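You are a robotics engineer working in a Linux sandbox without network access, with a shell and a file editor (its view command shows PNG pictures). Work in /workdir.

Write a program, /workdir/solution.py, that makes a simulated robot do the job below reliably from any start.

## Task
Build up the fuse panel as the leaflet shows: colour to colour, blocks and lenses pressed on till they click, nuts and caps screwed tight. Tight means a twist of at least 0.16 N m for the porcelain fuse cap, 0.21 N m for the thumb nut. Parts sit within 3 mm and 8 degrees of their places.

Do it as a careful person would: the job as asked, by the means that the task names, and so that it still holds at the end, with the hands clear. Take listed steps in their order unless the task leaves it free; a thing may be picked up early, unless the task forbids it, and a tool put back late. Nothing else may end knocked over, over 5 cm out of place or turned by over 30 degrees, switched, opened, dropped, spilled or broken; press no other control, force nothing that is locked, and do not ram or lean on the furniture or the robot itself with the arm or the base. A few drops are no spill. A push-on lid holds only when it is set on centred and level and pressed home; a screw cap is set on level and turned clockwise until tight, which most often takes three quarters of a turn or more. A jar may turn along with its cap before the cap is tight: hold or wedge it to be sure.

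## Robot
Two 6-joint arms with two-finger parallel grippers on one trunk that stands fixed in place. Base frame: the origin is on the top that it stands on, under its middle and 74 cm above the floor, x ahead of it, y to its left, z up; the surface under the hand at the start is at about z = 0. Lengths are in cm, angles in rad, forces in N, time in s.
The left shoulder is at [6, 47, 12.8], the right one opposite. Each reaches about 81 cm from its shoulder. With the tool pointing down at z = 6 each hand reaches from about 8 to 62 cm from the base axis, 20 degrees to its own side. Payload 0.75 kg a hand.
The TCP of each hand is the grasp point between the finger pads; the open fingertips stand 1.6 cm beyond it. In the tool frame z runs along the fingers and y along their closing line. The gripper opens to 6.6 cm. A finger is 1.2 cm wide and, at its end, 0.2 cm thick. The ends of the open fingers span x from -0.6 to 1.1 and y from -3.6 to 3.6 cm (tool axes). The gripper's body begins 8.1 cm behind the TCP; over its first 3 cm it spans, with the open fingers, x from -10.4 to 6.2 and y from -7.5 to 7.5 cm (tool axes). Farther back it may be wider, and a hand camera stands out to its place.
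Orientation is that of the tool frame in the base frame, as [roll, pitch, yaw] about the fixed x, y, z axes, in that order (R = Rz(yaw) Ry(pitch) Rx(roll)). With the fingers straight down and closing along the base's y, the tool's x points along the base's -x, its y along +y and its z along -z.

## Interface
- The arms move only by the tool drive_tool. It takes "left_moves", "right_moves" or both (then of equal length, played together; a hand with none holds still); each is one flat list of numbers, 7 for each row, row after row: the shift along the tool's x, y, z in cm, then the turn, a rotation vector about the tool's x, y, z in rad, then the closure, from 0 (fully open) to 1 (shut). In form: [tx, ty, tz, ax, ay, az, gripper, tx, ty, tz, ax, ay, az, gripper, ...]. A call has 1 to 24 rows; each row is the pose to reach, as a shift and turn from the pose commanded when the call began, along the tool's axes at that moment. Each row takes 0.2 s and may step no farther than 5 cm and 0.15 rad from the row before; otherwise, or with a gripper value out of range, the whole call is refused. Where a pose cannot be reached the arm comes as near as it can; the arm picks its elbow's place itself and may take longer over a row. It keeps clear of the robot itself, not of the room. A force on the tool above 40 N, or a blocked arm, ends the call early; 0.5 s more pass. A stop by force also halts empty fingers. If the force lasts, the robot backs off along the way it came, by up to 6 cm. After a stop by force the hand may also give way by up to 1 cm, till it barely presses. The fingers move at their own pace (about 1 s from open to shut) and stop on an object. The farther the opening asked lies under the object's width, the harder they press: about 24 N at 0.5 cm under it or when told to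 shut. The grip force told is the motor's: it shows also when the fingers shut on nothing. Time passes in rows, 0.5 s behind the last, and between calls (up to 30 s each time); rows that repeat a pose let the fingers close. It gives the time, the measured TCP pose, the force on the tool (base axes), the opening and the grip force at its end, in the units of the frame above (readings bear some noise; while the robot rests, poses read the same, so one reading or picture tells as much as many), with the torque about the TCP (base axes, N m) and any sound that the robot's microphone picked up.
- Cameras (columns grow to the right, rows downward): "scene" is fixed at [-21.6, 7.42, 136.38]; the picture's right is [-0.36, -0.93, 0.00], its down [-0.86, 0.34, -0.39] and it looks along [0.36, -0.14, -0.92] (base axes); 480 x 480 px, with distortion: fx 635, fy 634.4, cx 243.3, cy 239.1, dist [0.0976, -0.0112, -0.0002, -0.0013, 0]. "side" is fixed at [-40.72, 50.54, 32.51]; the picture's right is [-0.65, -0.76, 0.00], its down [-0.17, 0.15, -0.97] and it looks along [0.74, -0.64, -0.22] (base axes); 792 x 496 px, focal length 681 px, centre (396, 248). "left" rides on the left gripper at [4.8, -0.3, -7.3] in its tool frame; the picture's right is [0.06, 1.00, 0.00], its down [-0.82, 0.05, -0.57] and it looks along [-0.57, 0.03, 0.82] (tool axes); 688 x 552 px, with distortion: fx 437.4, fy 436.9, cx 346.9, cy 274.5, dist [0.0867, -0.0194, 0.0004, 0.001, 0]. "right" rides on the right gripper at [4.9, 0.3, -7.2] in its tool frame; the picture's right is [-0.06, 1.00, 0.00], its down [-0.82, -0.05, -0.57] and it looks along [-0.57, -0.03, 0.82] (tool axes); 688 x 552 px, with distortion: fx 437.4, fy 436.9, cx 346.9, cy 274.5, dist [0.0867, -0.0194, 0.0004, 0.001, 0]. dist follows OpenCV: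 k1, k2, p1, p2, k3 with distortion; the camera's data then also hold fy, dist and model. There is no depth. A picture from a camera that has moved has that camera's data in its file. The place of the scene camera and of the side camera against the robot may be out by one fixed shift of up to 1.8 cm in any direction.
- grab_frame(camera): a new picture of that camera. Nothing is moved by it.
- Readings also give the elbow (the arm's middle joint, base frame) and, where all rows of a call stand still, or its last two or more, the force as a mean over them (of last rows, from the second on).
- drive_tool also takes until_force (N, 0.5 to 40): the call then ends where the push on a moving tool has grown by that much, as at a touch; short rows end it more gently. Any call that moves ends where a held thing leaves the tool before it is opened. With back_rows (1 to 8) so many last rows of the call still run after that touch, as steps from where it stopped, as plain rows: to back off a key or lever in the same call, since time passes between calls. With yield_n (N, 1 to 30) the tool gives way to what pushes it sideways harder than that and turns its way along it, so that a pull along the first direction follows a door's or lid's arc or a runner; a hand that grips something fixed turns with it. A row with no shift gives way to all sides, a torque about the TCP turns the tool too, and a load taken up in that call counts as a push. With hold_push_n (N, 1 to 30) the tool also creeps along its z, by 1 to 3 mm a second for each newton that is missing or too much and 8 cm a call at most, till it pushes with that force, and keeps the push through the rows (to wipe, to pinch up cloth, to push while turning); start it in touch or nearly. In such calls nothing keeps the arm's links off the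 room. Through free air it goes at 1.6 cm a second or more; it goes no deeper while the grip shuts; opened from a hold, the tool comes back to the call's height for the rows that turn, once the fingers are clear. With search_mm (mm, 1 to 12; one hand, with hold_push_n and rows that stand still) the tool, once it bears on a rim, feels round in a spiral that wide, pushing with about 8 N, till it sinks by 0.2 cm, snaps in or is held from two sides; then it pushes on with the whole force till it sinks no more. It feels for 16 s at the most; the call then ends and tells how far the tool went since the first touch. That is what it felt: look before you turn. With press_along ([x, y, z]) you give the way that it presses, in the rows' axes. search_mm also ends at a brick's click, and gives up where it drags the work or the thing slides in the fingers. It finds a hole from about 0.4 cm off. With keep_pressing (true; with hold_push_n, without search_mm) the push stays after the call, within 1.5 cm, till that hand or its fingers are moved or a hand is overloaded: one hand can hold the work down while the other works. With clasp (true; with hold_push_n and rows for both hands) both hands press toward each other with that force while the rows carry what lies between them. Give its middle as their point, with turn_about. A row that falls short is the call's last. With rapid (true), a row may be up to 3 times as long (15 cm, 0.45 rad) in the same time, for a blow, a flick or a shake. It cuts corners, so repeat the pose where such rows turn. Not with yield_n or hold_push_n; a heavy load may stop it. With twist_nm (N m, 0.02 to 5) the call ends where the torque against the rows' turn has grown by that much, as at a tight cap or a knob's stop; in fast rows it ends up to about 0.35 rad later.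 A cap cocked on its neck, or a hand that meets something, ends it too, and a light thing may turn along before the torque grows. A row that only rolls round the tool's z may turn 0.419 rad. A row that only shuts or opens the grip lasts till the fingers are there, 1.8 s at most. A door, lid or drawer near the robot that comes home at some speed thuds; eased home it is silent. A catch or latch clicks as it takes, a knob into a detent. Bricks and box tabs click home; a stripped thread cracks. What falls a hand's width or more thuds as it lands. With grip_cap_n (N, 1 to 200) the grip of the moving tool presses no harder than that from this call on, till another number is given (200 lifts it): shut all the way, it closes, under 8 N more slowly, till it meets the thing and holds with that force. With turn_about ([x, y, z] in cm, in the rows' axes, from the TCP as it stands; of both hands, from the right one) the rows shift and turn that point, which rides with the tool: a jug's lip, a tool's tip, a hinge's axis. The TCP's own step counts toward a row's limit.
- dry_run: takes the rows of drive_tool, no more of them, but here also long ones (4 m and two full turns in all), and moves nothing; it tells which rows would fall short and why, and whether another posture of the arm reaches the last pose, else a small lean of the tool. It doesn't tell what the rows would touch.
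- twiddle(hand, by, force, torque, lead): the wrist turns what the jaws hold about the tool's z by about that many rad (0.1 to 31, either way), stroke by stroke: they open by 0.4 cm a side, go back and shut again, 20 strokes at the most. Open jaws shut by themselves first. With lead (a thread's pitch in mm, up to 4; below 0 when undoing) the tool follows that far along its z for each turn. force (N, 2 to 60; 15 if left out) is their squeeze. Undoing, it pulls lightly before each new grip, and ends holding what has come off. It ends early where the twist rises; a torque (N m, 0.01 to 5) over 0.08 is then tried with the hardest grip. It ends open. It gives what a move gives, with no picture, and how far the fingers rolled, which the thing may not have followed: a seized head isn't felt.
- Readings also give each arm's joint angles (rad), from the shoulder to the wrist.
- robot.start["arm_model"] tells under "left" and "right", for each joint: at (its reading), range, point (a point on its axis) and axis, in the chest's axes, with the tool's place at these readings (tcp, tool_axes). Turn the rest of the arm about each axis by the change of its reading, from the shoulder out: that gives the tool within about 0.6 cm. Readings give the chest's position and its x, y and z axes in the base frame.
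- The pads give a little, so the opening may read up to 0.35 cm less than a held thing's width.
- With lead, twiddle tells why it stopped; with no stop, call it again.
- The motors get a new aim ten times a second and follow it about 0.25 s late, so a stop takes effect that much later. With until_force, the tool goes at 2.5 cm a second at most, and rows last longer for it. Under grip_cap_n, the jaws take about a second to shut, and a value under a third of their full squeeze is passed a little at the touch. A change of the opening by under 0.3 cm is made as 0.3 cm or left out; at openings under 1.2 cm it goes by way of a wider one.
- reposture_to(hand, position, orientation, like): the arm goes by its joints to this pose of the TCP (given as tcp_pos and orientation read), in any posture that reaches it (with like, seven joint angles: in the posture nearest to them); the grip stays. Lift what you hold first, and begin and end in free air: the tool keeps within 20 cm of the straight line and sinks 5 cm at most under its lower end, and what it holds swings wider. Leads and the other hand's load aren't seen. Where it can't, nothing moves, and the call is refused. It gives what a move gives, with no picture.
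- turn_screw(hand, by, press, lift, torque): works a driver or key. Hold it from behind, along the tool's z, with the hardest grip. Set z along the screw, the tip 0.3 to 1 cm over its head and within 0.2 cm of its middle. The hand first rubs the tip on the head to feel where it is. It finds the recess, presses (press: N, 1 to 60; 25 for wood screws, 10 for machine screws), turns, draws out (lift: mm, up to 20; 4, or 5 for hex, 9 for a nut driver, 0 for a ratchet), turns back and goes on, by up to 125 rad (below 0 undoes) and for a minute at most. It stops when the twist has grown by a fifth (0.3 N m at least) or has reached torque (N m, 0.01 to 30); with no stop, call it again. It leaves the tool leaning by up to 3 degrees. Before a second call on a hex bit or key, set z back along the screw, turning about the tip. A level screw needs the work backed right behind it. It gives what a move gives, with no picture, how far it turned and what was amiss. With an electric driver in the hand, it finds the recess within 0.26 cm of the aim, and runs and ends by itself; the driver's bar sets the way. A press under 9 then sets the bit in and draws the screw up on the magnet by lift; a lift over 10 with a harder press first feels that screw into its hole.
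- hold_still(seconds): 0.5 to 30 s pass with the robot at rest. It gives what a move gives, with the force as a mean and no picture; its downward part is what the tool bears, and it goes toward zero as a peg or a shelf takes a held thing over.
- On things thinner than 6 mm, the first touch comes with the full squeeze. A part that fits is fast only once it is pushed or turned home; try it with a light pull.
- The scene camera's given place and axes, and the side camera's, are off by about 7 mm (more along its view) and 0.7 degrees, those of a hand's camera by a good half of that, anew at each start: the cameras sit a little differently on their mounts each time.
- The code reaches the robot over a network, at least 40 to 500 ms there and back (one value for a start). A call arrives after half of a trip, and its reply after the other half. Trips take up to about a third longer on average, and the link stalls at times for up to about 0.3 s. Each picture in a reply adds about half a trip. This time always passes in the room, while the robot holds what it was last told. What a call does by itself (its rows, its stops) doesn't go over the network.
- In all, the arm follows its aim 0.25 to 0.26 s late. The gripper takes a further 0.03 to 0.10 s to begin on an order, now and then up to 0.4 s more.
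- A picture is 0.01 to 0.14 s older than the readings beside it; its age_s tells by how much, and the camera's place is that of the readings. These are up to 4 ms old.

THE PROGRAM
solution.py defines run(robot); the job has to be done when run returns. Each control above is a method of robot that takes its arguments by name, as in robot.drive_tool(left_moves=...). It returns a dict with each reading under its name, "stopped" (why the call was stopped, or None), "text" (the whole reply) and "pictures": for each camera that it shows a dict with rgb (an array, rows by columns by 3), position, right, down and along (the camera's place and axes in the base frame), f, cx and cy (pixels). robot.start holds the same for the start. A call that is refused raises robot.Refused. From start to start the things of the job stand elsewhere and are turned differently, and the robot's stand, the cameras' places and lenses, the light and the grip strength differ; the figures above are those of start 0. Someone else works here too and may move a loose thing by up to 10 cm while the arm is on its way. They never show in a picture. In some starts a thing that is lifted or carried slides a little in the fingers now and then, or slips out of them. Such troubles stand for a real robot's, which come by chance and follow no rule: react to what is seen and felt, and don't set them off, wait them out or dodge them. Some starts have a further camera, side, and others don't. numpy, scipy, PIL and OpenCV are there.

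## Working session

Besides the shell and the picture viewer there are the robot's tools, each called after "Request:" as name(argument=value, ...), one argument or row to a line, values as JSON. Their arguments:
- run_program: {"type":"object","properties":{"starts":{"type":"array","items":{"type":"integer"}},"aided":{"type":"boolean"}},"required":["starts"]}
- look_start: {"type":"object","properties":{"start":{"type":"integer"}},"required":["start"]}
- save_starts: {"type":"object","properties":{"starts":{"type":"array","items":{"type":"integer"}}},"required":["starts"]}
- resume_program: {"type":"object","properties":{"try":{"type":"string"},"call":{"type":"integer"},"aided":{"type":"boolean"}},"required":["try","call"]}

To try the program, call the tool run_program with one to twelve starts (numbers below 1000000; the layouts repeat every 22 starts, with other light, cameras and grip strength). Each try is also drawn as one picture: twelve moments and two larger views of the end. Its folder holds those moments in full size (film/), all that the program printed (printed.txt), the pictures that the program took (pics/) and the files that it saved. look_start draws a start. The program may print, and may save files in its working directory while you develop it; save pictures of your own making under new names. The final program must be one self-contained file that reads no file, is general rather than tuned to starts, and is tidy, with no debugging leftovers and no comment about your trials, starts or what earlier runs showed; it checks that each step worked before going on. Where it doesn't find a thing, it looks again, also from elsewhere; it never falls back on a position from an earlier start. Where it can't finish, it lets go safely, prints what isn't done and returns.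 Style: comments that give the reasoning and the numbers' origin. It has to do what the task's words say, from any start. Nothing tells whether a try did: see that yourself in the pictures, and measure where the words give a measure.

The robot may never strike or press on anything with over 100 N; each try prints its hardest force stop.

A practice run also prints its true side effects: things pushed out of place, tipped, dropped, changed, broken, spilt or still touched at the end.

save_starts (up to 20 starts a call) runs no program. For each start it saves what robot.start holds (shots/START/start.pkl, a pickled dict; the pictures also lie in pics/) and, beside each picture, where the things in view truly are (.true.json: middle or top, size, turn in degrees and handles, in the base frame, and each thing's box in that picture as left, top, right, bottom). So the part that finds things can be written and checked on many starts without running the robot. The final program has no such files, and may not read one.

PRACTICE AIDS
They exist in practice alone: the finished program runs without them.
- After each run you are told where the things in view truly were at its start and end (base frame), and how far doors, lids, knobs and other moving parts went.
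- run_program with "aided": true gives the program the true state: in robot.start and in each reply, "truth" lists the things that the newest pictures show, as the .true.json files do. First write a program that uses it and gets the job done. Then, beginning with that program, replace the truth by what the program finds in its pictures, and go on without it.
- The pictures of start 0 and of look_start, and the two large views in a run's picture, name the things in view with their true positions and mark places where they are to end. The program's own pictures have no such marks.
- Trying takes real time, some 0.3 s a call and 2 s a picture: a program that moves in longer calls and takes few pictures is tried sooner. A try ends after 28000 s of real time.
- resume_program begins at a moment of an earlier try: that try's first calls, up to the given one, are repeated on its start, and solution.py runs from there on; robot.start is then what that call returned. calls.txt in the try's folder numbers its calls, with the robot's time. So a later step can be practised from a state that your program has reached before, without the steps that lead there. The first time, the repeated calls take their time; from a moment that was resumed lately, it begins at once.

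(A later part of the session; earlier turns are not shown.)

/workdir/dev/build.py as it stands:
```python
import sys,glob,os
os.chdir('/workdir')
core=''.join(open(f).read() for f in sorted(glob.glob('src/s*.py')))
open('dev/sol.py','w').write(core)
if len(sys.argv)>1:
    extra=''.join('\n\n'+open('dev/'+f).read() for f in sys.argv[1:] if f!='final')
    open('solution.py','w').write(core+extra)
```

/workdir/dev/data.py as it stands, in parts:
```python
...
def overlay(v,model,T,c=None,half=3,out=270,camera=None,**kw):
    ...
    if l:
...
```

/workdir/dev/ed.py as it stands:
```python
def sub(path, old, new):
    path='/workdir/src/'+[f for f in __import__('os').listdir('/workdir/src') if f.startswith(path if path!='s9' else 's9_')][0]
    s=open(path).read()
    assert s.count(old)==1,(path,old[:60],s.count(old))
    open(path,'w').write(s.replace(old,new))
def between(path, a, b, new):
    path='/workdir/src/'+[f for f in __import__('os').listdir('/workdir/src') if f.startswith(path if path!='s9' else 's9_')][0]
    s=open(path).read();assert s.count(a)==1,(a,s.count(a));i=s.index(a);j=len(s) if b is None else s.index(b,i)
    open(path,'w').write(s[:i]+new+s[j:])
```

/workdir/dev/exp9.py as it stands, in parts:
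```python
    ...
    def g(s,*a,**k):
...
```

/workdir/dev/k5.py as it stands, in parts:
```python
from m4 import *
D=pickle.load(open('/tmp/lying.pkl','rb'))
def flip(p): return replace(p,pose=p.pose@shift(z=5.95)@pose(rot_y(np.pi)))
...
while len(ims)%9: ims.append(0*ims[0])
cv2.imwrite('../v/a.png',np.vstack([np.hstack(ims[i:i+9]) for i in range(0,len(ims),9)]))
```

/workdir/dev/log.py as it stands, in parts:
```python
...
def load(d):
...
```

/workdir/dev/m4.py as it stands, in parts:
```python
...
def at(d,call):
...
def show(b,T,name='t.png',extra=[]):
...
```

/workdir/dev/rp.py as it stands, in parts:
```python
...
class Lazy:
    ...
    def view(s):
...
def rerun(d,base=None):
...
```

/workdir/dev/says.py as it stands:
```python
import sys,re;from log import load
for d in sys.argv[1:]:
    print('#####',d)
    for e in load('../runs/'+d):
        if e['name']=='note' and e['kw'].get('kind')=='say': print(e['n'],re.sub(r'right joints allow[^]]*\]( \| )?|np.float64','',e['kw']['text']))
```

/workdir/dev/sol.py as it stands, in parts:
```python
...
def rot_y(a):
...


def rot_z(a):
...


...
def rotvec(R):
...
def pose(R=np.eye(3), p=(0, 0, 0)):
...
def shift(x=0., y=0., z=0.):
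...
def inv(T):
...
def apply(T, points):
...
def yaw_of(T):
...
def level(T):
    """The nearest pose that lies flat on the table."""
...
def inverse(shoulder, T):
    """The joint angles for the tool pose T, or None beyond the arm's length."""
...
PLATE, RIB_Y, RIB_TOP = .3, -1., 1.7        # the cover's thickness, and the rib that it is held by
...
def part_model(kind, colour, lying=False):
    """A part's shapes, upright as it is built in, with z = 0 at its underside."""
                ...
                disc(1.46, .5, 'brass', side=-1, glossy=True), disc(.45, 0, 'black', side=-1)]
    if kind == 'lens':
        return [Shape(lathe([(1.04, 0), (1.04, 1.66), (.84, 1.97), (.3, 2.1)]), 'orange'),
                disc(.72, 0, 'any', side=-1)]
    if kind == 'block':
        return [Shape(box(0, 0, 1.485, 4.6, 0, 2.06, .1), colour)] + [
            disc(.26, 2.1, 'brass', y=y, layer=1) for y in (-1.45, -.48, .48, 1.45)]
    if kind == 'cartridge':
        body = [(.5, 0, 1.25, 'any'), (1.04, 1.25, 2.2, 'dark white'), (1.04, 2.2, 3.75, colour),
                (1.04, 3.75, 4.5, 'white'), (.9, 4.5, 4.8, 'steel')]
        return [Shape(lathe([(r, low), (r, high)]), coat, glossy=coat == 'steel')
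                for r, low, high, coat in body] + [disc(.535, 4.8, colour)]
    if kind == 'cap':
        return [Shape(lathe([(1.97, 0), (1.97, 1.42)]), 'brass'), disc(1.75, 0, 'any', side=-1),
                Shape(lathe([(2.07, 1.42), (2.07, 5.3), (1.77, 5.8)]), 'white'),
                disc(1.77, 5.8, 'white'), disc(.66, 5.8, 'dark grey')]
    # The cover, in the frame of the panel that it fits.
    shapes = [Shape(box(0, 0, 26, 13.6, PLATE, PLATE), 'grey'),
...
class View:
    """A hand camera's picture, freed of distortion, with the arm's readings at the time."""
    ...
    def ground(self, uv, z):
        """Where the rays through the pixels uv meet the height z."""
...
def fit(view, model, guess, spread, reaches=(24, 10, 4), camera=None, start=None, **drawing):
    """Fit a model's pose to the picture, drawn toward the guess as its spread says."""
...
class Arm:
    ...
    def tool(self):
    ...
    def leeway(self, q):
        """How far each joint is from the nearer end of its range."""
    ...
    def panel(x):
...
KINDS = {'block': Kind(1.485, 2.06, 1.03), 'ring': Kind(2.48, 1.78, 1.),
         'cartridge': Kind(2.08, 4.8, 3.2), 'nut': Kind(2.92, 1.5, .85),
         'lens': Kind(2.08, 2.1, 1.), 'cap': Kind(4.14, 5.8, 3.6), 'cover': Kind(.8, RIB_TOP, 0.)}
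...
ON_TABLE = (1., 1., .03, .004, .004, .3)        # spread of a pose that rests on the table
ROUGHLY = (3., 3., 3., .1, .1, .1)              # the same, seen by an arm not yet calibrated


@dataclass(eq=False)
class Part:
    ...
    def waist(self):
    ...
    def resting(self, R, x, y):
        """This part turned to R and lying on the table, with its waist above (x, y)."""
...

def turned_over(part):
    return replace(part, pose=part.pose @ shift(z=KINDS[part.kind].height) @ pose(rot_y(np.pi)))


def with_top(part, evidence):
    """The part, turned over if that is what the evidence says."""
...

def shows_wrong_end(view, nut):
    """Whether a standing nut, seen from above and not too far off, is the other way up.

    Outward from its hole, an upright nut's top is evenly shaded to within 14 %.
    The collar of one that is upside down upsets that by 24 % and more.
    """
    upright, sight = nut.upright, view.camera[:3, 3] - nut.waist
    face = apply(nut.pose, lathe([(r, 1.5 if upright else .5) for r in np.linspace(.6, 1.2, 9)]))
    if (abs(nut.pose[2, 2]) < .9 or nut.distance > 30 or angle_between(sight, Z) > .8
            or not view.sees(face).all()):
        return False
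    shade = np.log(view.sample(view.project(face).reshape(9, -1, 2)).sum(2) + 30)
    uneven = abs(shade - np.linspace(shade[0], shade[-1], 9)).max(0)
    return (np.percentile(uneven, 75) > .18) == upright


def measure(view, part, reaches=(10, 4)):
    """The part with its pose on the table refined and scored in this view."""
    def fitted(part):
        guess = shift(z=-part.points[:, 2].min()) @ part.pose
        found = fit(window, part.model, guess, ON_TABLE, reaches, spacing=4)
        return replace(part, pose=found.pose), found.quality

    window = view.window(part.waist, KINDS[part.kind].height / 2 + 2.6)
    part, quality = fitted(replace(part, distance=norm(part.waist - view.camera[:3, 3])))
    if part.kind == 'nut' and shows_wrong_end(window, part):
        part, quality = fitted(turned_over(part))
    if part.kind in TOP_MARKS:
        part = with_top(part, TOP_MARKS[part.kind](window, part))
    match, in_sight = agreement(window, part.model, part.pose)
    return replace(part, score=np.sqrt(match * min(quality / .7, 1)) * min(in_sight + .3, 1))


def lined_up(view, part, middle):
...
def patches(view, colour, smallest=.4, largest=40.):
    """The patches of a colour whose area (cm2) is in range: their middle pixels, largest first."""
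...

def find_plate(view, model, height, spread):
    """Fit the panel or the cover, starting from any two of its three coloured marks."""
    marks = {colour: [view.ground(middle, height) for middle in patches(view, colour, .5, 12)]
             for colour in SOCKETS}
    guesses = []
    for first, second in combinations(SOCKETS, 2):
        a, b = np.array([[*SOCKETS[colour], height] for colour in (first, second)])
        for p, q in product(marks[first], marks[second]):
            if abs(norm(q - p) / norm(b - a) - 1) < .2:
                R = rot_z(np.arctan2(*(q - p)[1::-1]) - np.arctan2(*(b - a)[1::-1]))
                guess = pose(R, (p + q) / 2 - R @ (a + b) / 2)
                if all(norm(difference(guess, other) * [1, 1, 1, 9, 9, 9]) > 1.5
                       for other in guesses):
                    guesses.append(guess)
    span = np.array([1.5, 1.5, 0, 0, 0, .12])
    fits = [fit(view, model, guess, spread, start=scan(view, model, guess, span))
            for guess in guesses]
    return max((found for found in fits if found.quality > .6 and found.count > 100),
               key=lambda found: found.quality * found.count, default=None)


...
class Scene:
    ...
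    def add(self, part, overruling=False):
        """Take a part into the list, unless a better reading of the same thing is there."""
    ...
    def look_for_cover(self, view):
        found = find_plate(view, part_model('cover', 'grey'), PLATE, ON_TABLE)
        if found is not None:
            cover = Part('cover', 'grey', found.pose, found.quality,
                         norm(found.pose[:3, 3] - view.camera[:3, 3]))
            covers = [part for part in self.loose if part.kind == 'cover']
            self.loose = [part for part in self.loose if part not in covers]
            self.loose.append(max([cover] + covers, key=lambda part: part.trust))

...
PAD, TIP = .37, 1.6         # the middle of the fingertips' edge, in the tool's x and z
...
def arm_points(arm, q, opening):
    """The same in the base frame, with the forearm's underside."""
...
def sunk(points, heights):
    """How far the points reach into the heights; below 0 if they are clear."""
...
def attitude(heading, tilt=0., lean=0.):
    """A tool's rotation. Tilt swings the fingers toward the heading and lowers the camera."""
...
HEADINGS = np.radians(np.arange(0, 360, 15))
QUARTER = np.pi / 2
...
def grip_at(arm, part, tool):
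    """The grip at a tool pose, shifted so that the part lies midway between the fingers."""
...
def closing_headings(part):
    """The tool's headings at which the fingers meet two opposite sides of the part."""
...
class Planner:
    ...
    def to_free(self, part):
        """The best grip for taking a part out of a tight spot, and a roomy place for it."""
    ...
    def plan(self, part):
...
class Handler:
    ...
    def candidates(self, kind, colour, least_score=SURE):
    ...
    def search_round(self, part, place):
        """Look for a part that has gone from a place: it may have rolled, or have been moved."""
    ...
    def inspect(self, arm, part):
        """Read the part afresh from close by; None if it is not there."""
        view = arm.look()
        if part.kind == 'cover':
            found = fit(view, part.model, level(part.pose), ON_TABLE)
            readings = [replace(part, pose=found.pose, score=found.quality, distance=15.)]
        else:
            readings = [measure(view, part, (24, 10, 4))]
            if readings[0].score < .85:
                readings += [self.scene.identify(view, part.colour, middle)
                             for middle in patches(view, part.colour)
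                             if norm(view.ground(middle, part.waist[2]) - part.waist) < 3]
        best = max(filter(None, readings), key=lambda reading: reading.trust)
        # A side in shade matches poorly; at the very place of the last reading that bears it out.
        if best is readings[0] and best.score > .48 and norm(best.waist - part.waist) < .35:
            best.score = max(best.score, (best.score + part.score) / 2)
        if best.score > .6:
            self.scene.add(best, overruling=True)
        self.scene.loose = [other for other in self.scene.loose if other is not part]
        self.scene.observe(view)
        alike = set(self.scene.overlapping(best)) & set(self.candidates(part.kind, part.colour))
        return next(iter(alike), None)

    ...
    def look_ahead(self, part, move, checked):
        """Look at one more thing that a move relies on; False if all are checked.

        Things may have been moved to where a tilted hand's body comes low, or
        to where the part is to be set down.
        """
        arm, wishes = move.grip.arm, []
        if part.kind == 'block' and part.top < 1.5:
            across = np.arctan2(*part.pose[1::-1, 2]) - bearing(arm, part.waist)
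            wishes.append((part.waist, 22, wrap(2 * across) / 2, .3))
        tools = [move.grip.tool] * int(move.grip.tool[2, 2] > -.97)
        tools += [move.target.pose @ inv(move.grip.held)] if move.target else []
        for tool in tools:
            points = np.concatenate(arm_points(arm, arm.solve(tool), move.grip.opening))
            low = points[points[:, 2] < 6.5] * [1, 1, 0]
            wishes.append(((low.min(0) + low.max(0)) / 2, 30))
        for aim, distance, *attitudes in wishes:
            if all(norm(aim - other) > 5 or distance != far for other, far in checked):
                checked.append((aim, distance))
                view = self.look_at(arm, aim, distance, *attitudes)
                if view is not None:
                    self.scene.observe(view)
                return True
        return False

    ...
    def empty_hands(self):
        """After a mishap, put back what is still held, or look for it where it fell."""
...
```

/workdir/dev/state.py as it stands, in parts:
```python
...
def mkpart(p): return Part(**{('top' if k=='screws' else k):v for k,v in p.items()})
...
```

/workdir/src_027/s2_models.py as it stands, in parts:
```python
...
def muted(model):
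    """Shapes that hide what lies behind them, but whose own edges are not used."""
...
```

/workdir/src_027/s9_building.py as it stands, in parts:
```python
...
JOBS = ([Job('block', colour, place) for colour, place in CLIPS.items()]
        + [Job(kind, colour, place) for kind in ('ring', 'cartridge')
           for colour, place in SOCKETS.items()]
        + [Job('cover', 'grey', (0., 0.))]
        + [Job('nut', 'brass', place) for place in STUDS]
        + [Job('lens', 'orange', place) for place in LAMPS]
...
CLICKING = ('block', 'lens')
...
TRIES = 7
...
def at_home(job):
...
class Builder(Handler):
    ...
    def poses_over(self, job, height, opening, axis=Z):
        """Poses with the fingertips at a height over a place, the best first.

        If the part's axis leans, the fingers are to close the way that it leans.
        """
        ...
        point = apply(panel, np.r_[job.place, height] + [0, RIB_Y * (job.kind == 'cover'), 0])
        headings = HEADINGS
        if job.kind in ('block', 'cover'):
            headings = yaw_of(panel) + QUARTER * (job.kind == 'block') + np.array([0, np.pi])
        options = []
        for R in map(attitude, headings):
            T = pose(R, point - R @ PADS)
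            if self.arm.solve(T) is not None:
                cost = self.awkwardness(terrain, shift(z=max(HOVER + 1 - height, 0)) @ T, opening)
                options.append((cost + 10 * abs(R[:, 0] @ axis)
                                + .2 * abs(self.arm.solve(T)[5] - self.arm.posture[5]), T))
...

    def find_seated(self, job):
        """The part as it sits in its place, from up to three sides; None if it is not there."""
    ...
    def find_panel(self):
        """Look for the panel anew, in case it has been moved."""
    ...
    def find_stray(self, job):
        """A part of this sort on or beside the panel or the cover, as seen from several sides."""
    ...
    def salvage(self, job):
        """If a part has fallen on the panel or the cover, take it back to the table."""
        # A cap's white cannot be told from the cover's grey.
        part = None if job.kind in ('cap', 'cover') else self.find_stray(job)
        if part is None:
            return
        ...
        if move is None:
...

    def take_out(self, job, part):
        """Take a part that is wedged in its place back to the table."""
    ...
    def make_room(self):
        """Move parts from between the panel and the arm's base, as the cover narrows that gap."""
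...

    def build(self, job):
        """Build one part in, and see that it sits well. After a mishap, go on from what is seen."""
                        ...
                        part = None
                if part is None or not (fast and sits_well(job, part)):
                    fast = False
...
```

View /workdir/v/a.png

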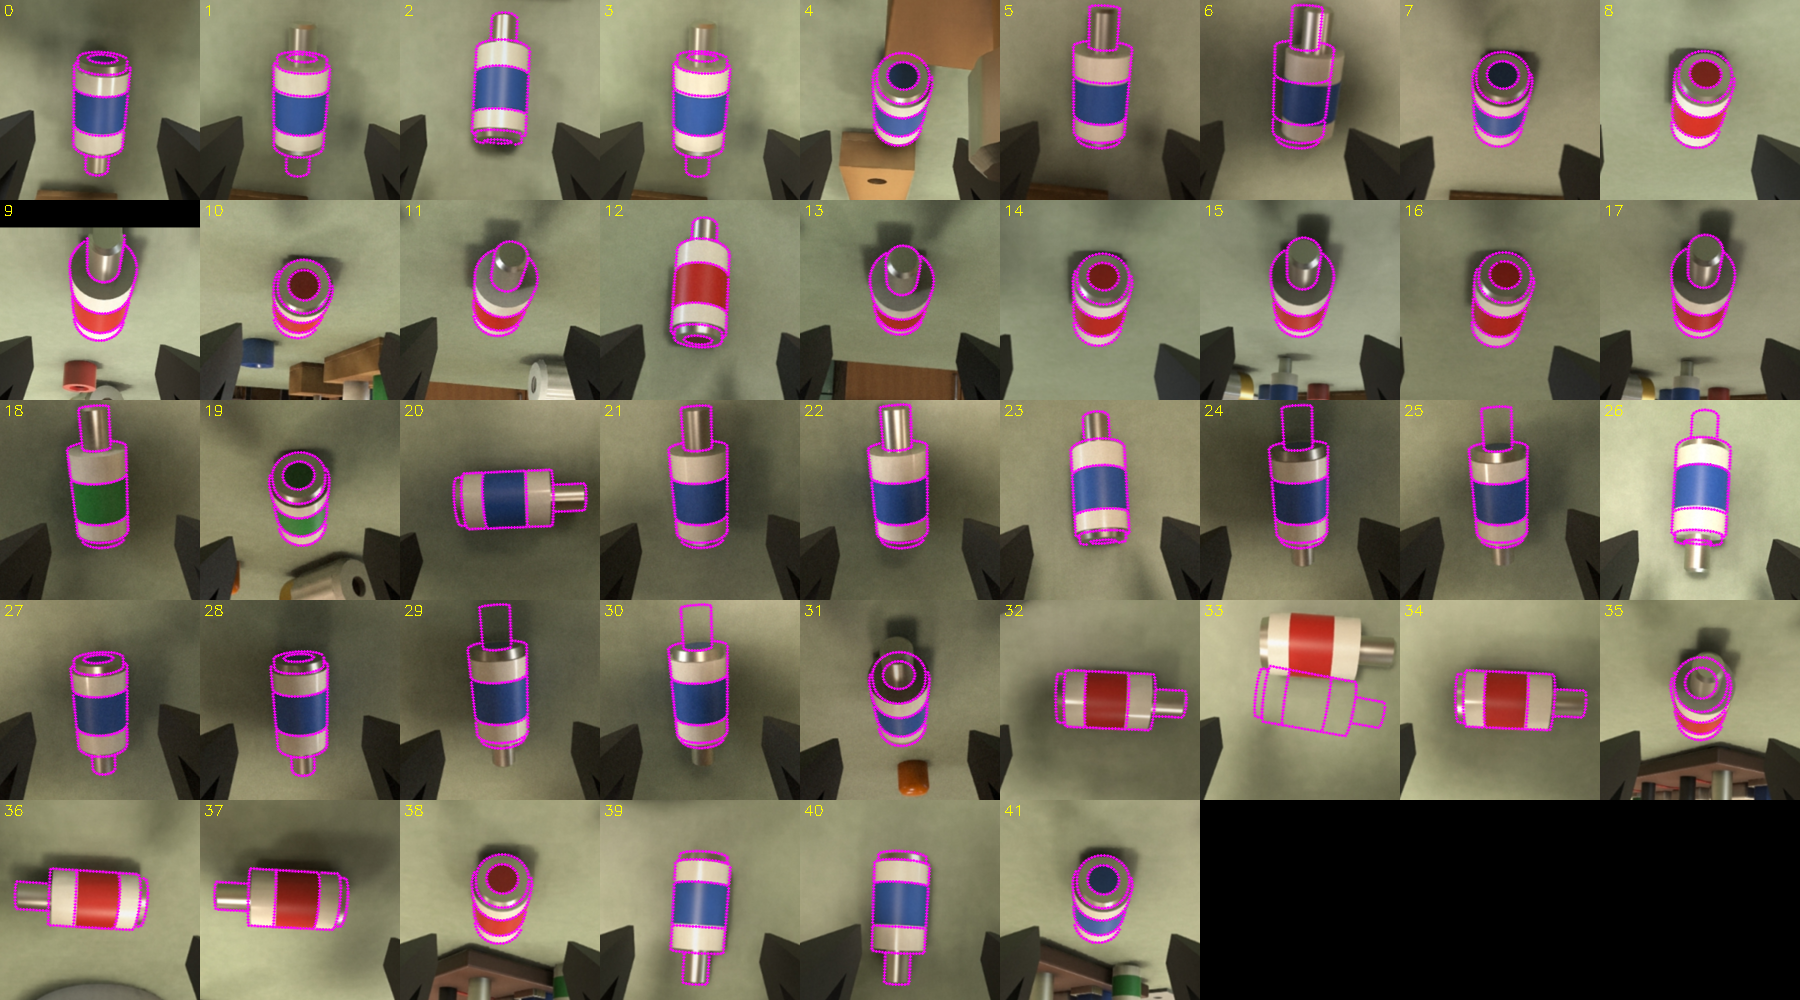

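```bash
cd /workdir/dev; cat > e40.py <<'E'
from ed import *
sub('s2',"""        body = [(.5, 0, 1.25, 'any'), (1.04, 1.25, 2.2, 'dark white'), (1.04, 2.2, 3.75, colour),
""","""        tip = 'steel' if lying else 'any'       # when it stands, its tip is in the shade
        body = [(.5, 0, 1.25, tip), (1.04, 1.25, 2.2, 'dark white'), (1.04, 2.2, 3.75, colour),
""")
sub('s5',"""def turned_over(part):
    return replace(part, pose=part.pose @ shift(z=KINDS[part.kind].height) @ pose(rot_y(np.pi)))
""","""def turned_over(part):
    \"\"\"The part turned end for end, with its colour staying where it was seen.\"\"\"
    middle = 2.97 if part.kind == 'cartridge' else KINDS[part.kind].height / 2
    return replace(part, pose=part.pose @ shift(z=2 * middle) @ pose(rot_y(np.pi)))
""")
sub('s5',"""        part, quality = fitted(turned_over(part))
    if part.kind in TOP""","""        part, quality = fitted(turned_over(part))
    if part.kind == 'cartridge' and not part.upright:       # only the outline tells its ends apart
        part, quality = max((part, quality), fitted(turned_over(part)), key=lambda entry: entry[1])
    if part.kind in TOP""")
E
PYTHONPATH=. python3 e40.py; python3 build.py; cat > k6.py <<'E'
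from m4 import *
D=pickle.load(open('/tmp/lying.pkl','rb'));ims=[]
for d,n,vd,p in D:
    v=View.__new__(View);v.__dict__.update(vd);p=mkpart(p);a=measure(v,p,(24,10,4));b=measure(v,turned_over(p),(24,10,4))
    print(len(ims),'%.2f %.2f same %d'%(a.score,b.score,a.pose[:3,2]@b.pose[:3,2]>0),end=' | ')
    im=overlay(v,a.model,a.pose,a.waist,4,150);cv2.putText(im,str(len(ims)),(3,15),0,.5,(0,255,255),1);ims.append(im)
while len(ims)%11: ims.append(0*ims[0])
cv2.imwrite('../v/a.png',np.vstack([np.hstack(ims[i:i+11]) for i in range(0,len(ims),11)]))
E
python3 k6.py; cat > k7.py <<'E'
from m4 import *
b,L=at('027_start12',900);P=b.scene.panel
print([(str(p),p.waist.round(1),round(p.score,2)) for p in b.scene.loose])
ax=np.array([.52,.85,0]);R=rot_z(np.arctan2(ax[1],ax[0]))@rot_y(np.pi/2)
w=apply(P,[-9.37,-8.03,1.24]);p=Part('ring','blue',np.eye(4),.73).resting(R,*w[:2]);print(w)
b.scene.loose=[o for o in b.scene.loose if not(o.kind=='ring')]
pl=Planner(b.scene,b.arms,None);show(b,pl.terrain,'t.png',[p.points])
print(pl.to_free(p) is None, pl.plan(p))
for arm,h in product((pl.left,pl.right),closing_headings(p)):
    R=attitude(h);g=grip_at(arm,p,pose(R,p.waist-R@[PAD,0,TIP-.2]));q=inverse(arm.shoulder,g.tool)
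    f,bd=arm_points(arm,q,g.span+.8) if q is not None else (None,None)
    print(arm.hand,round(np.degrees(h)),q is not None and ('%.2f %.2f %.2f'%(arm.leeway(q).min(),sunk(f,pl.terrain.close),sunk(bd,pl.terrain.near))))
E
python3 k7.py
```

```text
0 0.75 0.75 same 1 | 1 0.78 0.79 same 1 | 2 0.84 0.83 same 1 | 3 0.80 0.79 same 1 | 4 0.86 0.86 same 1 | 5 0.73 0.73 same 1 | 6 0.66 0.79 same 0 | 7 0.80 0.80 same 1 | 8 0.85 0.85 same 1 | 9 0.58 0.72 same 0 | 10 0.71 0.71 same 1 | 11 0.88 0.88 same 1 | 12 0.89 0.88 same 1 | 13 0.86 0.87 same 1 | 14 0.91 0.91 same 1 | 15 0.56 0.57 same 1 | 16 0.93 0.93 same 1 | 17 0.61 0.62 same 1 | 18 0.86 0.86 same 1 | 19 0.81 0.81 same 1 | 20 0.82 0.82 same 1 | 21 0.81 0.82 same 1 | 22 0.81 0.81 same 1 | 23 0.82 0.83 same 1 | 24 0.79 0.79 same 1 | 25 0.82 0.82 same 1 | 26 0.82 0.81 same 1 | 27 0.81 0.82 same 1 | 28 0.80 0.79 same 1 | 29 0.79 0.79 same 1 | 30 0.82 0.82 same 1 | 31 0.66 0.64 same 1 | 32 0.72 0.71 same 1 | 33 0.09 0.06 same 1 | 34 0.76 0.76 same 1 | 35 0.69 0.70 same 1 | 36 0.82 0.82 same 1 | 37 0.70 0.69 same 1 | 38 0.81 0.81 same 1 | 39 0.85 0.84 same 1 | 40 0.79 0.79 same 1 | 41 0.80 0.80 same 1 | [('grey cover', array([ 44.4, -15.2,  -0. ]), np.float64(0.9)), ('orange lens', array([ 49.4, -35.6,   1. ]), np.float64(0.84)), ('orange lens', array([ 21.2, -44.7,   1. ]), np.float64(0.86)), ('brass nut', array([ 26.3, -43.1,   0.9]), np.float64(0.98)), ('white cap', array([49.1,  2.1,  2.1]), np.float64(0.9)), ('green cartridge', array([49.9, 15.8,  3.2]), np.float64(0.85)), ('white cap', array([20.1, -4.7,  2.1]), np.float64(0.92)), ('blue cartridge', array([27.3, -2.7,  3.2]), np.float64(0.87)), ('red cartridge', array([26.9, 26.8,  3.2]), np.float64(0.78)), ('white cap', array([10.4, 12.9,  2.1]), np.float64(0.96)), ('white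 cap', array([67.8, 45.3,  2.1]), np.float64(0.6)), ('brass nut', array([ 37.5, -40. ,   0.9]), np.float64(0.94)), ('orange lens', array([ 22.7, -11.7,   1. ]), np.float64(0.87)), ('white cap', array([ 55.9, -34.6,   2.2]), np.float64(0.63))]
[ 13.51 -36.32   1.34]
True None
left 59 False
left 239 False
left 149 False
left 329 False
right 59 0.22 2.03 3.08
right 239 -0.10 0.49 4.08
right 149 0.21 4.48 5.68
right 329 0.21 3.48 5.68
```

View /workdir/v/a.png

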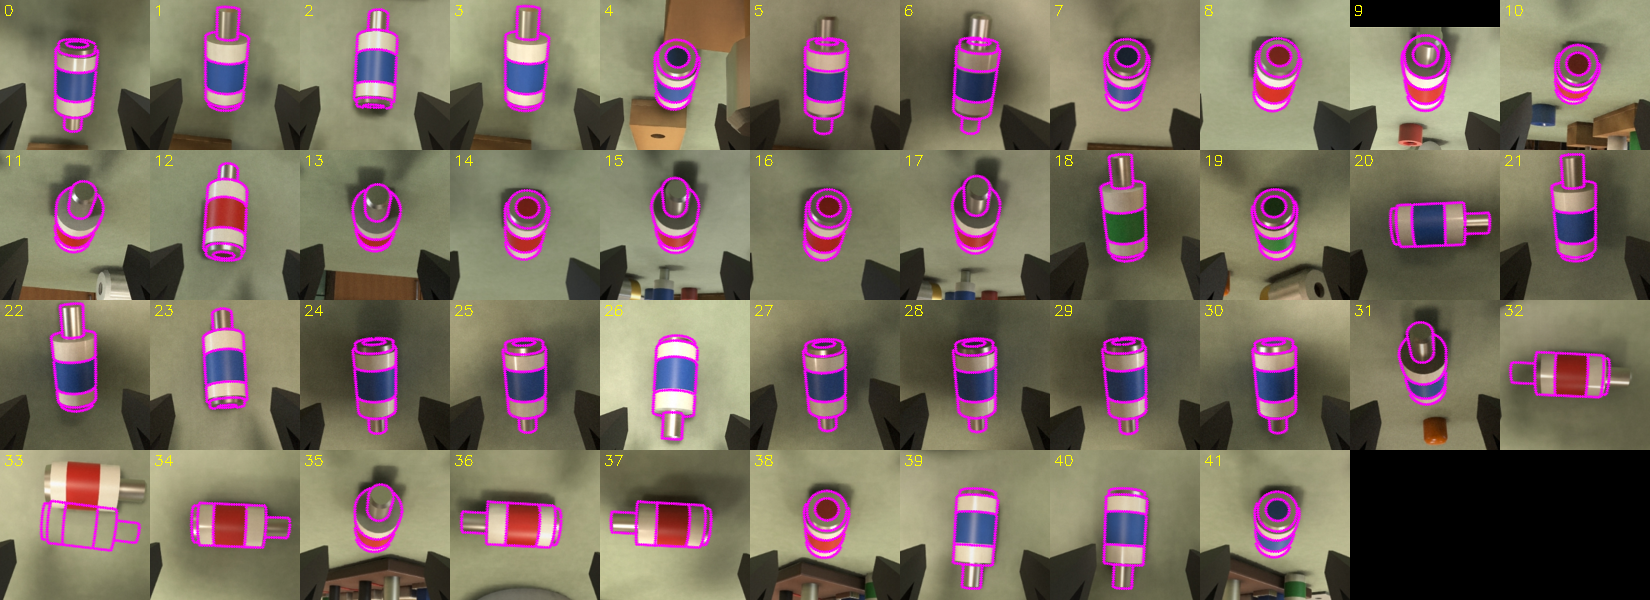

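```bash
cd /workdir/dev; cp ../src_027/s2_models.py ../src/s2_models.py; cat > e41.py <<'E'
from ed import *
sub('s5',"""    if part.kind == 'cartridge' and not part.upright:       # only the outline tells its ends apart
        part, quality = max((part, quality), fitted(turned_over(part)), key=lambda entry: entry[1])
""","")
E
PYTHONPATH=. python3 e41.py; python3 build.py; cat > k8.py <<'E'
from m4 import *
D=pickle.load(open('/tmp/lying.pkl','rb'));WRONG={1,3,24,25,26,29,30,31,35}
for i,(d,n,vd,p) in enumerate(D):
    v=View.__new__(View);v.__dict__.update(vd);p=measure(v,mkpart(p),(24,10,4));r=[]
    for q in (p,turned_over(p)):
        m=measure(v,q);tip,*body,cap,mark=m.model;row=[]
        for model in ([tip._replace(colour='steel',glossy=True),*muted(body),cap,mark],[tip._replace(colour='steel',glossy=True),*muted(body+[cap]),mark],[tip._replace(colour='steel'),*muted(body+[cap]),mark]):
            row.append(fit(v,model,m.pose,(.05,.05,.03,.004,.004,.02),(4,),spacing=3).quality)
        tip,*body,cap,mark=m.model
        row.append(fit(v,model,q.pose,(.1,.1,.03,.004,.004,.02),(6,4),spacing=3).quality)
        r.append(row)
    r=np.array(r)[::-1] if i in WRONG else np.array(r)
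    print(i,r[0].round(2),r[1].round(2),(r[0]-r[1]).round(2))
E
python3 k8.py
```

```text
0 [0.38 0.41 0.4  0.49] [0.33 0.24 0.24 0.24] [0.05 0.16 0.16 0.25]
1 [0.21 0.4  0.4  0.51] [0.24 0.12 0.12 0.11] [-0.03  0.28  0.28  0.4 ]
2 [0.38 0.41 0.4  0.41] [0.16 0.23 0.23 0.24] [0.22 0.18 0.17 0.17]
3 [0.25 0.38 0.37 0.49] [0.23 0.09 0.09 0.08] [0.02 0.29 0.28 0.41]
4 [0.59 0.76 0.76 0.76] [0.29 0.29 0.29 0.29] [0.3  0.47 0.47 0.48]
5 [0.31 0.22 0.2  0.53] [0.24 0.06 0.06 0.09] [0.07 0.16 0.14 0.44]
6 [0.4  0.32 0.26 0.39] [0.18 0.15 0.15 0.12] [0.22 0.16 0.11 0.27]
7 [0.58 0.76 0.76 0.76] [0.29 0.29 0.29 0.28] [0.29 0.46 0.47 0.47]
8 [0.59 0.83 0.83 0.83] [0.25 0.25 0.25 0.24] [0.35 0.58 0.58 0.59]
9 [0.83 0.83 0.76 0.74] [0.26 0.13 0.13 0.16] [0.57 0.7  0.63 0.58]
10 [0.64 0.71 0.71 0.73] [0.22 0.22 0.22 0.38] [0.42 0.49 0.49 0.35]
11 [0.66 0.66 0.56 0.57] [0.25 0.16 0.16 0.19] [0.41 0.49 0.4  0.38]
12 [0.59 0.66 0.66 0.63] [0.42 0.28 0.28 0.29] [0.17 0.38 0.38 0.35]
13 [0.72 0.72 0.59 0.59] [0.22 0.22 0.22 0.19] [0.5  0.5  0.38 0.4 ]
14 [0.61 0.86 0.86 0.87] [0.25 0.25 0.25 0.24] [0.36 0.62 0.62 0.63]
15 [0.68 0.68 0.54 0.53] [0.25 0.11 0.11 0.18] [0.43 0.58 0.44 0.35]
16 [0.62 0.86 0.86 0.86] [0.19 0.19 0.19 0.21] [0.43 0.68 0.68 0.65]
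17 [0.73 0.73 0.54 0.54] [0.24 0.16 0.16 0.23] [0.49 0.57 0.38 0.31]
18 [0.44 0.51 0.46 0.39] [0.15 0.1  0.1  0.12] [0.29 0.4  0.35 0.27]
19 [0.6  0.78 0.78 0.79] [0.27 0.27 0.27 0.29] [0.33 0.52 0.52 0.5 ]
20 [0.55 0.66 0.32 0.36] [0.13 0.13 0.13 0.11] [0.42 0.53 0.19 0.25]
21 [0.43 0.38 0.37 0.37] [0.24 0.14 0.14 0.14] [0.18 0.24 0.23 0.23]
22 [0.32 0.44 0.42 0.46] [0.26 0.15 0.15 0.18] [0.06 0.29 0.28 0.27]
23 [0.35 0.53 0.5  0.51] [0.26 0.3  0.28 0.28] [0.09 0.23 0.23 0.23]
24 [0.4  0.59 0.59 0.62] [0.34 0.25 0.25 0.23] [0.06 0.34 0.34 0.38]
25 [0.37 0.59 0.59 0.58] [0.37 0.25 0.25 0.24] [-0.01  0.33  0.33  0.34]
26 [0.51 0.49 0.41 0.33] [0.26 0.11 0.11 0.11] [0.25 0.38 0.3  0.22]
27 [0.35 0.56 0.56 0.56] [0.42 0.32 0.32 0.3 ] [-0.07  0.24  0.25  0.26]
28 [0.45 0.6  0.6  0.62] [0.36 0.25 0.25 0.28] [0.09 0.35 0.35 0.34]
29 [0.42 0.61 0.61 0.62] [0.35 0.24 0.24 0.24] [0.07 0.37 0.37 0.37]
30 [0.39 0.59 0.55 0.57] [0.37 0.24 0.23 0.27] [0.02 0.35 0.32 0.3 ]
31 [0.67 0.67 0.5  0.52] [0.25 0.3  0.3  0.29] [0.41 0.37 0.2  0.22]
32 [0.36 0.36 0.17 0.34] [0.1  0.09 0.09 0.11] [0.26 0.27 0.08 0.24]
33 [0.06 0.04 0.03 0.01] [0.06 0.04 0.04 0.05] [-0.   -0.   -0.01 -0.04]
34 [0.47 0.51 0.35 0.43] [0.1  0.08 0.08 0.06] [0.38 0.43 0.27 0.37]
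35 [0.73 0.73 0.62 0.29] [0.24 0.09 0.09 0.13] [0.5  0.64 0.53 0.17]
36 [0.62 0.68 0.47 0.5 ] [0.13 0.05 0.05 0.03] [0.49 0.64 0.43 0.46]
37 [0.5  0.51 0.5  0.49] [0.07 0.06 0.01 0.01] [0.43 0.44 0.49 0.48]
38 [0.65 0.78 0.78 0.8 ] [0.34 0.34 0.34 0.33] [0.31 0.44 0.44 0.46]
39 [0.51 0.51 0.48 0.56] [0.12 0.04 0.03 0.03] [0.39 0.47 0.45 0.52]
40 [0.44 0.46 0.41 0.43] [0.07 0.04 0.04 0.02] [0.38 0.42 0.37 0.41]
41 [0.63 0.8  0.8  0.81] [0.34 0.34 0.34 0.36] [0.29 0.47 0.47 0.45]
```

```bash
cd /workdir/dev; for d in $(ls ../runs | grep -E '^(014|015|016|017|018|019|021)'); do python3 says.py $d 2>/dev/null | awk -v d=$d '/@@ job \(.cover/{f=1} /@@ job \(.nut/{f=0} f&&/TROUBLE/{print d,$0}' | cut -c1-170; done; cat ed.py; cat ../src/s1_geometry.py | sed -n 1,110p
```

```text
014_start9 390 TROUBLE the panel is not where it was ['build', 'install', 'insert', 'take_aim']
016_start11 595 TROUBLE staged ['build', 'build', 'install', 'insert']
021_start93 444 TROUBLE the panel is not where it was ['build', 'install', 'insert', 'take_aim']
021_start93 470 TROUBLE the panel is not where it was ['build', 'install', 'insert', 'take_aim']
021_start93 496 TROUBLE the panel is not where it was ['build', 'install', 'insert', 'take_aim']
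021_start93 522 TROUBLE the panel is not where it was ['build', 'install', 'insert', 'take_aim']
021_start93 548 TROUBLE the panel is not where it was ['build', 'install', 'insert', 'take_aim']
021_start93 574 TROUBLE the panel is not where it was ['build', 'install', 'insert', 'take_aim']
021_start93 601 TROUBLE the panel is not where it was ['build', 'install', 'insert', 'take_aim']
def sub(path, old, new):
    path='/workdir/src/'+[f for f in __import__('os').listdir('/workdir/src') if f.startswith(path if path!='s9' else 's9_')][0]
    s=open(path).read()
    assert s.count(old)==1,(path,old[:60],s.count(old))
    open(path,'w').write(s.replace(old,new))
def between(path, a, b, new):
    path='/workdir/src/'+[f for f in __import__('os').listdir('/workdir/src') if f.startswith(path if path!='s9' else 's9_')][0]
    s=open(path).read();assert s.count(a)==1,(a,s.count(a));i=s.index(a);j=len(s) if b is None else s.index(b,i)
    open(path,'w').write(s[:i]+new+s[j:])
from collections import namedtuple
from contextlib import suppress
from copy import copy
from dataclasses import dataclass, replace
from functools import lru_cache
from itertools import combinations, groupby, islice, product

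import cv2
import numpy as np
from scipy.optimize import least_squares
from scipy.spatial.transform import Rotation

cv2.setNumThreads(1)


class Trouble(Exception):
    """A step did not work out; the message says which."""


class Slipped(Trouble):
    """The robot reports that the held thing has left the fingers."""


# A fit to a picture that shows something unforeseen may also fail in its arithmetic.
MISHAPS = (Trouble, ArithmeticError, ValueError, cv2.error)


# ---------------------------------------------------------------- geometry
# Poses are 4 x 4 matrices; lengths are in cm, angles in rad.

X, Y, Z = np.eye(3)
norm = np.linalg.norm


def rot_x(a):
    c, s = np.cos(a), np.sin(a)
    return np.array([[1, 0, 0], [0, c, -s], [0, s, c]])


def rot_y(a):
    c, s = np.cos(a), np.sin(a)
    return np.array([[c, 0, s], [0, 1, 0], [-s, 0, c]])


def rot_z(a):
    c, s = np.cos(a), np.sin(a)
    return np.array([[c, -s, 0], [s, c, 0], [0, 0, 1]])


def rot(vector):
    return cv2.Rodrigues(np.array(vector, float))[0]


def rotvec(R):
    return Rotation.from_matrix(R).as_rotvec()


def pose(R=np.eye(3), p=(0, 0, 0)):
    T = np.eye(4)
    T[:3, :3], T[:3, 3] = R, p
    return T


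def shift(x=0., y=0., z=0.):
    return pose(p=(x, y, z))


def inv(T):
    return pose(T[:3, :3].T, -T[:3, :3].T @ T[:3, 3])


def apply(T, points):
    return np.asarray(points) @ T[:3, :3].T + T[:3, 3]


def nudged(T, step):
    """T shifted by step[:3] and turned about its own origin by step[3:], in the outer axes."""
    return pose(rot(step[3:]) @ T[:3, :3], T[:3, 3] + step[:3])


def difference(T, origin):
    """The step that nudges origin to T."""
    return np.r_[T[:3, 3] - origin[:3, 3], rotvec(T[:3, :3] @ origin[:3, :3].T)]


def angle_between(a, b):
    return np.arccos(np.clip(a @ b / norm(a) / norm(b), -1, 1))


def yaw_of(T):
    return np.arctan2(T[1, 0], T[0, 0])


def level(T):
    """The nearest pose that lies flat on the table."""
    return pose(rot_z(yaw_of(T)), T[:3, 3] * [1, 1, 0])


def wrap(a):
    return (a + np.pi) % (2 * np.pi) - np.pi


DOWN = np.diag([-1., 1., -1.])      # fingers straight down, closing along y


# -------------------------------------------------------------- kinematics
# Link lengths and joint ranges are those of robot.start["arm_model"]. Of its
# seven joints the third never moves; the other six are a waist, a shoulder,
# an elbow and a spherical wrist.
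```

```bash
cd /workdir/dev; cat > e42.py <<'E'
from ed import *
sub('s5','def shows_wrong_end(view, nut):','def nut_reversed(view, nut):')
sub('s5',"""    return (np.percentile(uneven, 75) > .18) == upright

""","""    return (np.percentile(uneven, 75) > .18) == upright


def cartridge_reversed(view, cartridge):
    \"\"\"Whether a lying cartridge is the other way round.

    The outlines of its tip and of the mark on its head match better, by 0.17
    and more, the right way round.
    \"\"\"
    def match(part):
        tip, *body, mark = part.model
        model = [tip._replace(colour='steel', glossy=True), *muted(body), mark]
        return fit(view, model, part.pose, (.1, .1, *ON_TABLE[2:5], .02), (6, 4), spacing=3).quality

    return not cartridge.upright and match(turned_over(cartridge)) > match(cartridge) + .08


REVERSED = {'nut': nut_reversed, 'cartridge': cartridge_reversed}

""")
sub('s5',"    if part.kind == 'nut' and shows_wrong_end(window, part):","    if part.kind in REVERSED and REVERSED[part.kind](window, part):")
sub('s5',"""def find_plate(view, model, height, spread):
    \"\"\"Fit the panel or the cover, starting from any two of its three coloured marks.\"\"\"
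    marks = {colour: [view.ground(middle, height) for middle in patches(view, colour, .5, 12)]
""","""def find_plate(view, model, height, spread, floor=0.):
    \"\"\"Fit the panel or the cover, starting from any two of its three coloured marks.\"\"\"
    marks = {colour: [view.ground(uv, floor + height) for uv in patches(view, colour, .5, 12)]
""")
sub('s5',"""ROUGHLY = (3., 3., 3., .1, .1, .1)              # the same, seen by an arm not yet calibrated
""","""ROUGHLY = (3., 3., 3., .1, .1, .1)              # the same, seen by an arm not yet calibrated
ASLANT = (3., 3., 3., .3, .3, .3)               # the same for what has fallen on other things
""")
sub('s6',"""        found = find_plate(view, part_model('cover', 'grey'), PLATE, ON_TABLE)
        if found is not None:
""","""        model = part_model('cover', 'grey')
        found = find_plate(view, model, PLATE, ON_TABLE)
        if ('cover', 'grey') in self.missed:
            fits = filter(None, (find_plate(view, model, PLATE, ASLANT, z) for z in (1., 3., 5.)))
            found = max((raised for raised in fits if raised.pose[2, 3] > .5),
                        key=lambda raised: raised.quality, default=found)
        if found is not None:
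""")
sub('s7',"""        headings = HEADINGS
        if part.kind in ('block', 'cover'):
            headings = yaw_of(part.pose) + QUARTER * (part.kind == 'block') + np.array([0, np.pi])
        moves = []
        for heading in headings:
            R = attitude(heading)
""","""        headings = HEADINGS
        if part.kind in ('block', 'cover'):
            headings = yaw_of(part.pose) + QUARTER * (part.kind == 'block') + np.array([0, np.pi])
        moves = []
        for heading in headings:
            R = attitude(heading)
            if part.kind == 'cover':        # it may lie aslant
                R = (part.pose @ inv(level(part.pose)))[:3, :3] @ R
""")
sub('s8',"""            found = fit(view, part.model, level(part.pose), ON_TABLE)
            readings""","""            lie = (level(part.pose), ON_TABLE) if part.pose[2, 3] < .5 else (part.pose, ROUGHLY)
            found = fit(view, part.model, *lie)
            readings""")
sub('s8',"""        tools = [move.grip.tool] * int(move.grip.tool[2, 2] > -.97)
""","""        tools = [move.grip.tool] * int(move.grip.tool[2, 2] > -.97 and part.kind != 'cover')
""")
sub('s9',"""        part = None if job.kind in ('cap', 'cover') else self.find_stray(job)
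""","""        part = None if job.kind == 'cap' else self.find_stray(job)
""")
between('s9',"    def build(self, job):","                if part is None or not (fast and",'''    def take_stock(self, job, attempt):
        """See how things stand after a mishap; the job's part, if it is to stay in its place."""
        self.empty_hands()
        if job.kind == 'cover':     # it is picked anew, even from the panel, which it then hides
            del self.scene.built[JOBS.index(job):]
            if not self.candidates(job.kind, job.colour):
                self.search_round(at_home(job), self.scene.panel[:3, 3])
            with suppress(Trouble):
                self.find_panel()
            return None
        self.find_panel()
        part = self.find_seated(job)
        needed = sum(other[:2] == job[:2] for other in JOBS[JOBS.index(job):])
        missing = len(self.candidates(job.kind, job.colour)) < needed
        unclicked = job.kind in CLICKING and 'snap' not in self.arm.heard
        if part is None and (missing or attempt > 1):
            self.salvage(job)
        elif part and unclicked and attempt % 2 == 0:       # a second push has not helped
            self.take_out(job, part)
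            return None
        return part

    def build(self, job):
        """Build one part in, and see that it sits well. After a mishap, go on from what is seen."""
        fast, part = False, None
        for attempt in range(TRIES):
            try:
                if attempt == 0:
                    self.make_room()
                else:
                    part = self.take_stock(job, attempt)
''')
E
PYTHONPATH=. python3 e42.py; python3 build.py; sed -n '/def take_stock/,$p' ../src/s9_building.py; python3 k6.py; cat > k9.py <<'E'
from m4 import *
import time
for d,n0 in (('027_start7',1793),('027_start12',1987)):
    L,b,V,S=rerun(d);bb,_=at(d,n0+1);P=bb.scene.panel
    for h in b.arms: b.arms[h].__dict__.update({k:v for k,v in bb.arms[h].__dict__.items() if k in('offset','flex','mount','gain','calibrated')})
    bb.scene.missed.add(('cover','grey'))
    for lz in V:
        if n0<lz.n<n0+30:
            v=lz.view();t=time.time();bb.scene.loose=[p for p in bb.scene.loose if p.kind!='cover']
            bb.scene.look_for_cover(v);c=[p for p in bb.scene.loose if p.kind=='cover']
            print(d,lz.n,[((inv(P)@p.pose)[:3,3].round(2),np.degrees(rotvec((inv(P)@p.pose)[:3,:3])).round(1),round(p.score,2)) for p in c],'%.1fs'%(time.time()-t),end=' ')
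            m=c and Planner(bb.scene,bb.arms,c[0]).plan(c[0]);print(m and m.cost)
E
python3 k9.py
```

```text
    def take_stock(self, job, attempt):
        """See how things stand after a mishap; the job's part, if it is to stay in its place."""
        self.empty_hands()
        if job.kind == 'cover':     # it is picked anew, even from the panel, which it then hides
            del self.scene.built[JOBS.index(job):]
            if not self.candidates(job.kind, job.colour):
                self.search_round(at_home(job), self.scene.panel[:3, 3])
            with suppress(Trouble):
                self.find_panel()
            return None
        self.find_panel()
        part = self.find_seated(job)
        needed = sum(other[:2] == job[:2] for other in JOBS[JOBS.index(job):])
        missing = len(self.candidates(job.kind, job.colour)) < needed
        unclicked = job.kind in CLICKING and 'snap' not in self.arm.heard
        if part is None and (missing or attempt > 1):
            self.salvage(job)
        elif part and unclicked and attempt % 2 == 0:       # a second push has not helped
            self.take_out(job, part)
            return None
        return part

    def build(self, job):
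        """Build one part in, and see that it sits well. After a mishap, go on from what is seen."""
        fast, part = False, None
        for attempt in range(TRIES):
            try:
                if attempt == 0:
                    self.make_room()
                else:
                    part = self.take_stock(job, attempt)
                if part is None or not (fast and sits_well(job, part)):
                    fast = False
                    if part is None:
                        self.arm.heard = ''
                        self.fetch(job.kind, job.colour)
                        fast = self.install(job)
                    else:
                        self.take_again(job, part)
                        fast = self.fasten(job, again=True)
                    part = self.find_seated(job)
                if not (part and fast and sits_well(job, part)):
                    raise Trouble(f'the {job.colour} {job.kind} is not home in its place')
                return
            except MISHAPS:
                if attempt == TRIES - 1:
                    raise
0 0.79 0.79 same 1 | 1 0.88 0.88 same 1 | 2 0.81 0.81 same 1 | 3 0.88 0.88 same 1 | 4 0.86 0.85 same 1 | 5 0.85 0.85 same 1 | 6 0.38 0.81 same 1 | 7 0.80 0.80 same 1 | 8 0.85 0.85 same 1 | 9 0.74 0.74 same 1 | 10 0.71 0.72 same 1 | 11 0.90 0.91 same 1 | 12 0.87 0.87 same 1 | 13 0.88 0.88 same 1 | 14 0.91 0.91 same 1 | 15 0.68 0.68 same 1 | 16 0.93 0.93 same 1 | 17 0.72 0.73 same 1 | 18 0.90 0.91 same 1 | 19 0.81 0.81 same 1 | 20 0.82 0.82 same 1 | 21 0.87 0.87 same 1 | 22 0.85 0.85 same 1 | 23 0.79 0.79 same 1 | 24 0.79 0.79 same 1 | 25 0.81 0.81 same 1 | 26 0.83 0.83 same 1 | 27 0.82 0.83 same 1 | 28 0.78 0.78 same 1 | 29 0.78 0.77 same 1 | 30 0.82 0.82 same 1 | 31 0.80 0.80 same 1 | 32 0.77 0.77 same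 1 | 33 0.07 0.05 same 0 | 34 0.79 0.79 same 1 | 35 0.73 0.73 same 1 | 36 0.83 0.83 same 1 | 37 0.70 0.69 same 1 | 38 0.81 0.81 same 1 | 39 0.84 0.84 same 1 | 40 0.80 0.80 same 1 | 41 0.80 0.80 same 1 | 027_start7 1797 [(array([-0.33,  0.51,  5.16]), array([-10.3,   0.2,  -0.1]), np.float64(0.83))] 0.2s None
027_start7 1799 [(array([-0.32,  0.51,  5.18]), array([-10.,  -0.,  -0.]), np.float64(0.88))] 0.3s None
027_start7 1801 [(array([-0.3 ,  0.53,  5.23]), array([-10.5,  -0.2,  -0.1]), np.float64(0.79))] 0.2s None
027_start7 1803 [] 0.0s []
027_start7 1805 [(array([-0.28,  0.55,  5.19]), array([-10.4,   0.1,  -0.1]), np.float64(0.82))] 0.4s None
027_start7 1807 [] 0.1s []
027_start7 1809 [(array([-0.32,  0.51,  5.2 ]), array([-10.5,   0. ,  -0.2]), np.float64(0.73))] 0.2s None
027_start7 1811 [(array([-0.32,  0.47,  5.2 ]), array([-10.3,   0.1,  -0.1]), np.float64(0.85))] 0.4s None
027_start7 1813 [(array([-0.3 ,  0.51,  5.18]), array([-10.5,   0. ,  -0. ]), np.float64(0.79))] 0.1s None
027_start7 1816 [(array([-0.35,  0.54,  5.23]), array([-10.4,   0.1,  -0.1]), np.float64(0.82))] 0.6s None
027_start7 1819 [(array([-0.32,  0.52,  5.2 ]), array([-10.3,  -0.1,  -0. ]), np.float64(0.72))] 0.3s None
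027_start7 1821 [(array([-0.32,  0.52,  5.2 ]), array([-10.3,  -0. ,  -0.1]), np.float64(0.72))] 0.2s None
027_start12 1992 [(array([0.33, 0.11, 5.24]), array([-10.3,  -0.2,  -0.1]), np.float64(0.8))] 0.4s None
027_start12 1994 [(array([0.31, 0.11, 5.24]), array([-10.3,  -0.1,  -0.1]), np.float64(0.74))] 0.3s None
027_start12 1996 [(array([0.34, 0.11, 5.24]), array([-10.1,   0.1,  -0. ]), np.float64(0.87))] 0.5s None
027_start12 1998 [(array([0.35, 0.15, 5.24]), array([-10. ,  -0.2,  -0.2]), np.float64(0.79))] 0.4s None
027_start12 2000 [] 0.0s []
027_start12 2003 [(array([0.28, 0.14, 5.26]), array([-10.2,  -0.1,  -0.1]), np.float64(0.76))] 0.5s None
027_start12 2005 [(array([0.35, 0.15, 5.18]), array([-10.2,  -0.3,  -0.1]), np.float64(0.8))] 0.3s None
027_start12 2007 [(array([0.31, 0.14, 5.25]), array([-10.3,  -0. ,  -0.2]), np.float64(0.77))] 0.3s None
027_start12 2009 [(array([0.34, 0.11, 5.22]), array([-10.1,  -0.2,  -0.2]), np.float64(0.82))] 0.3s None
027_start12 2012 [(array([0.27, 0.14, 5.22]), array([-10.1,   0.2,  -0.1]), np.float64(0.8))] 0.3s None
027_start12 2015 [(array([0.29, 0.08, 5.23]), array([-10.4,  -0.1,  -0.1]), np.float64(0.76))] 0.4s None
```

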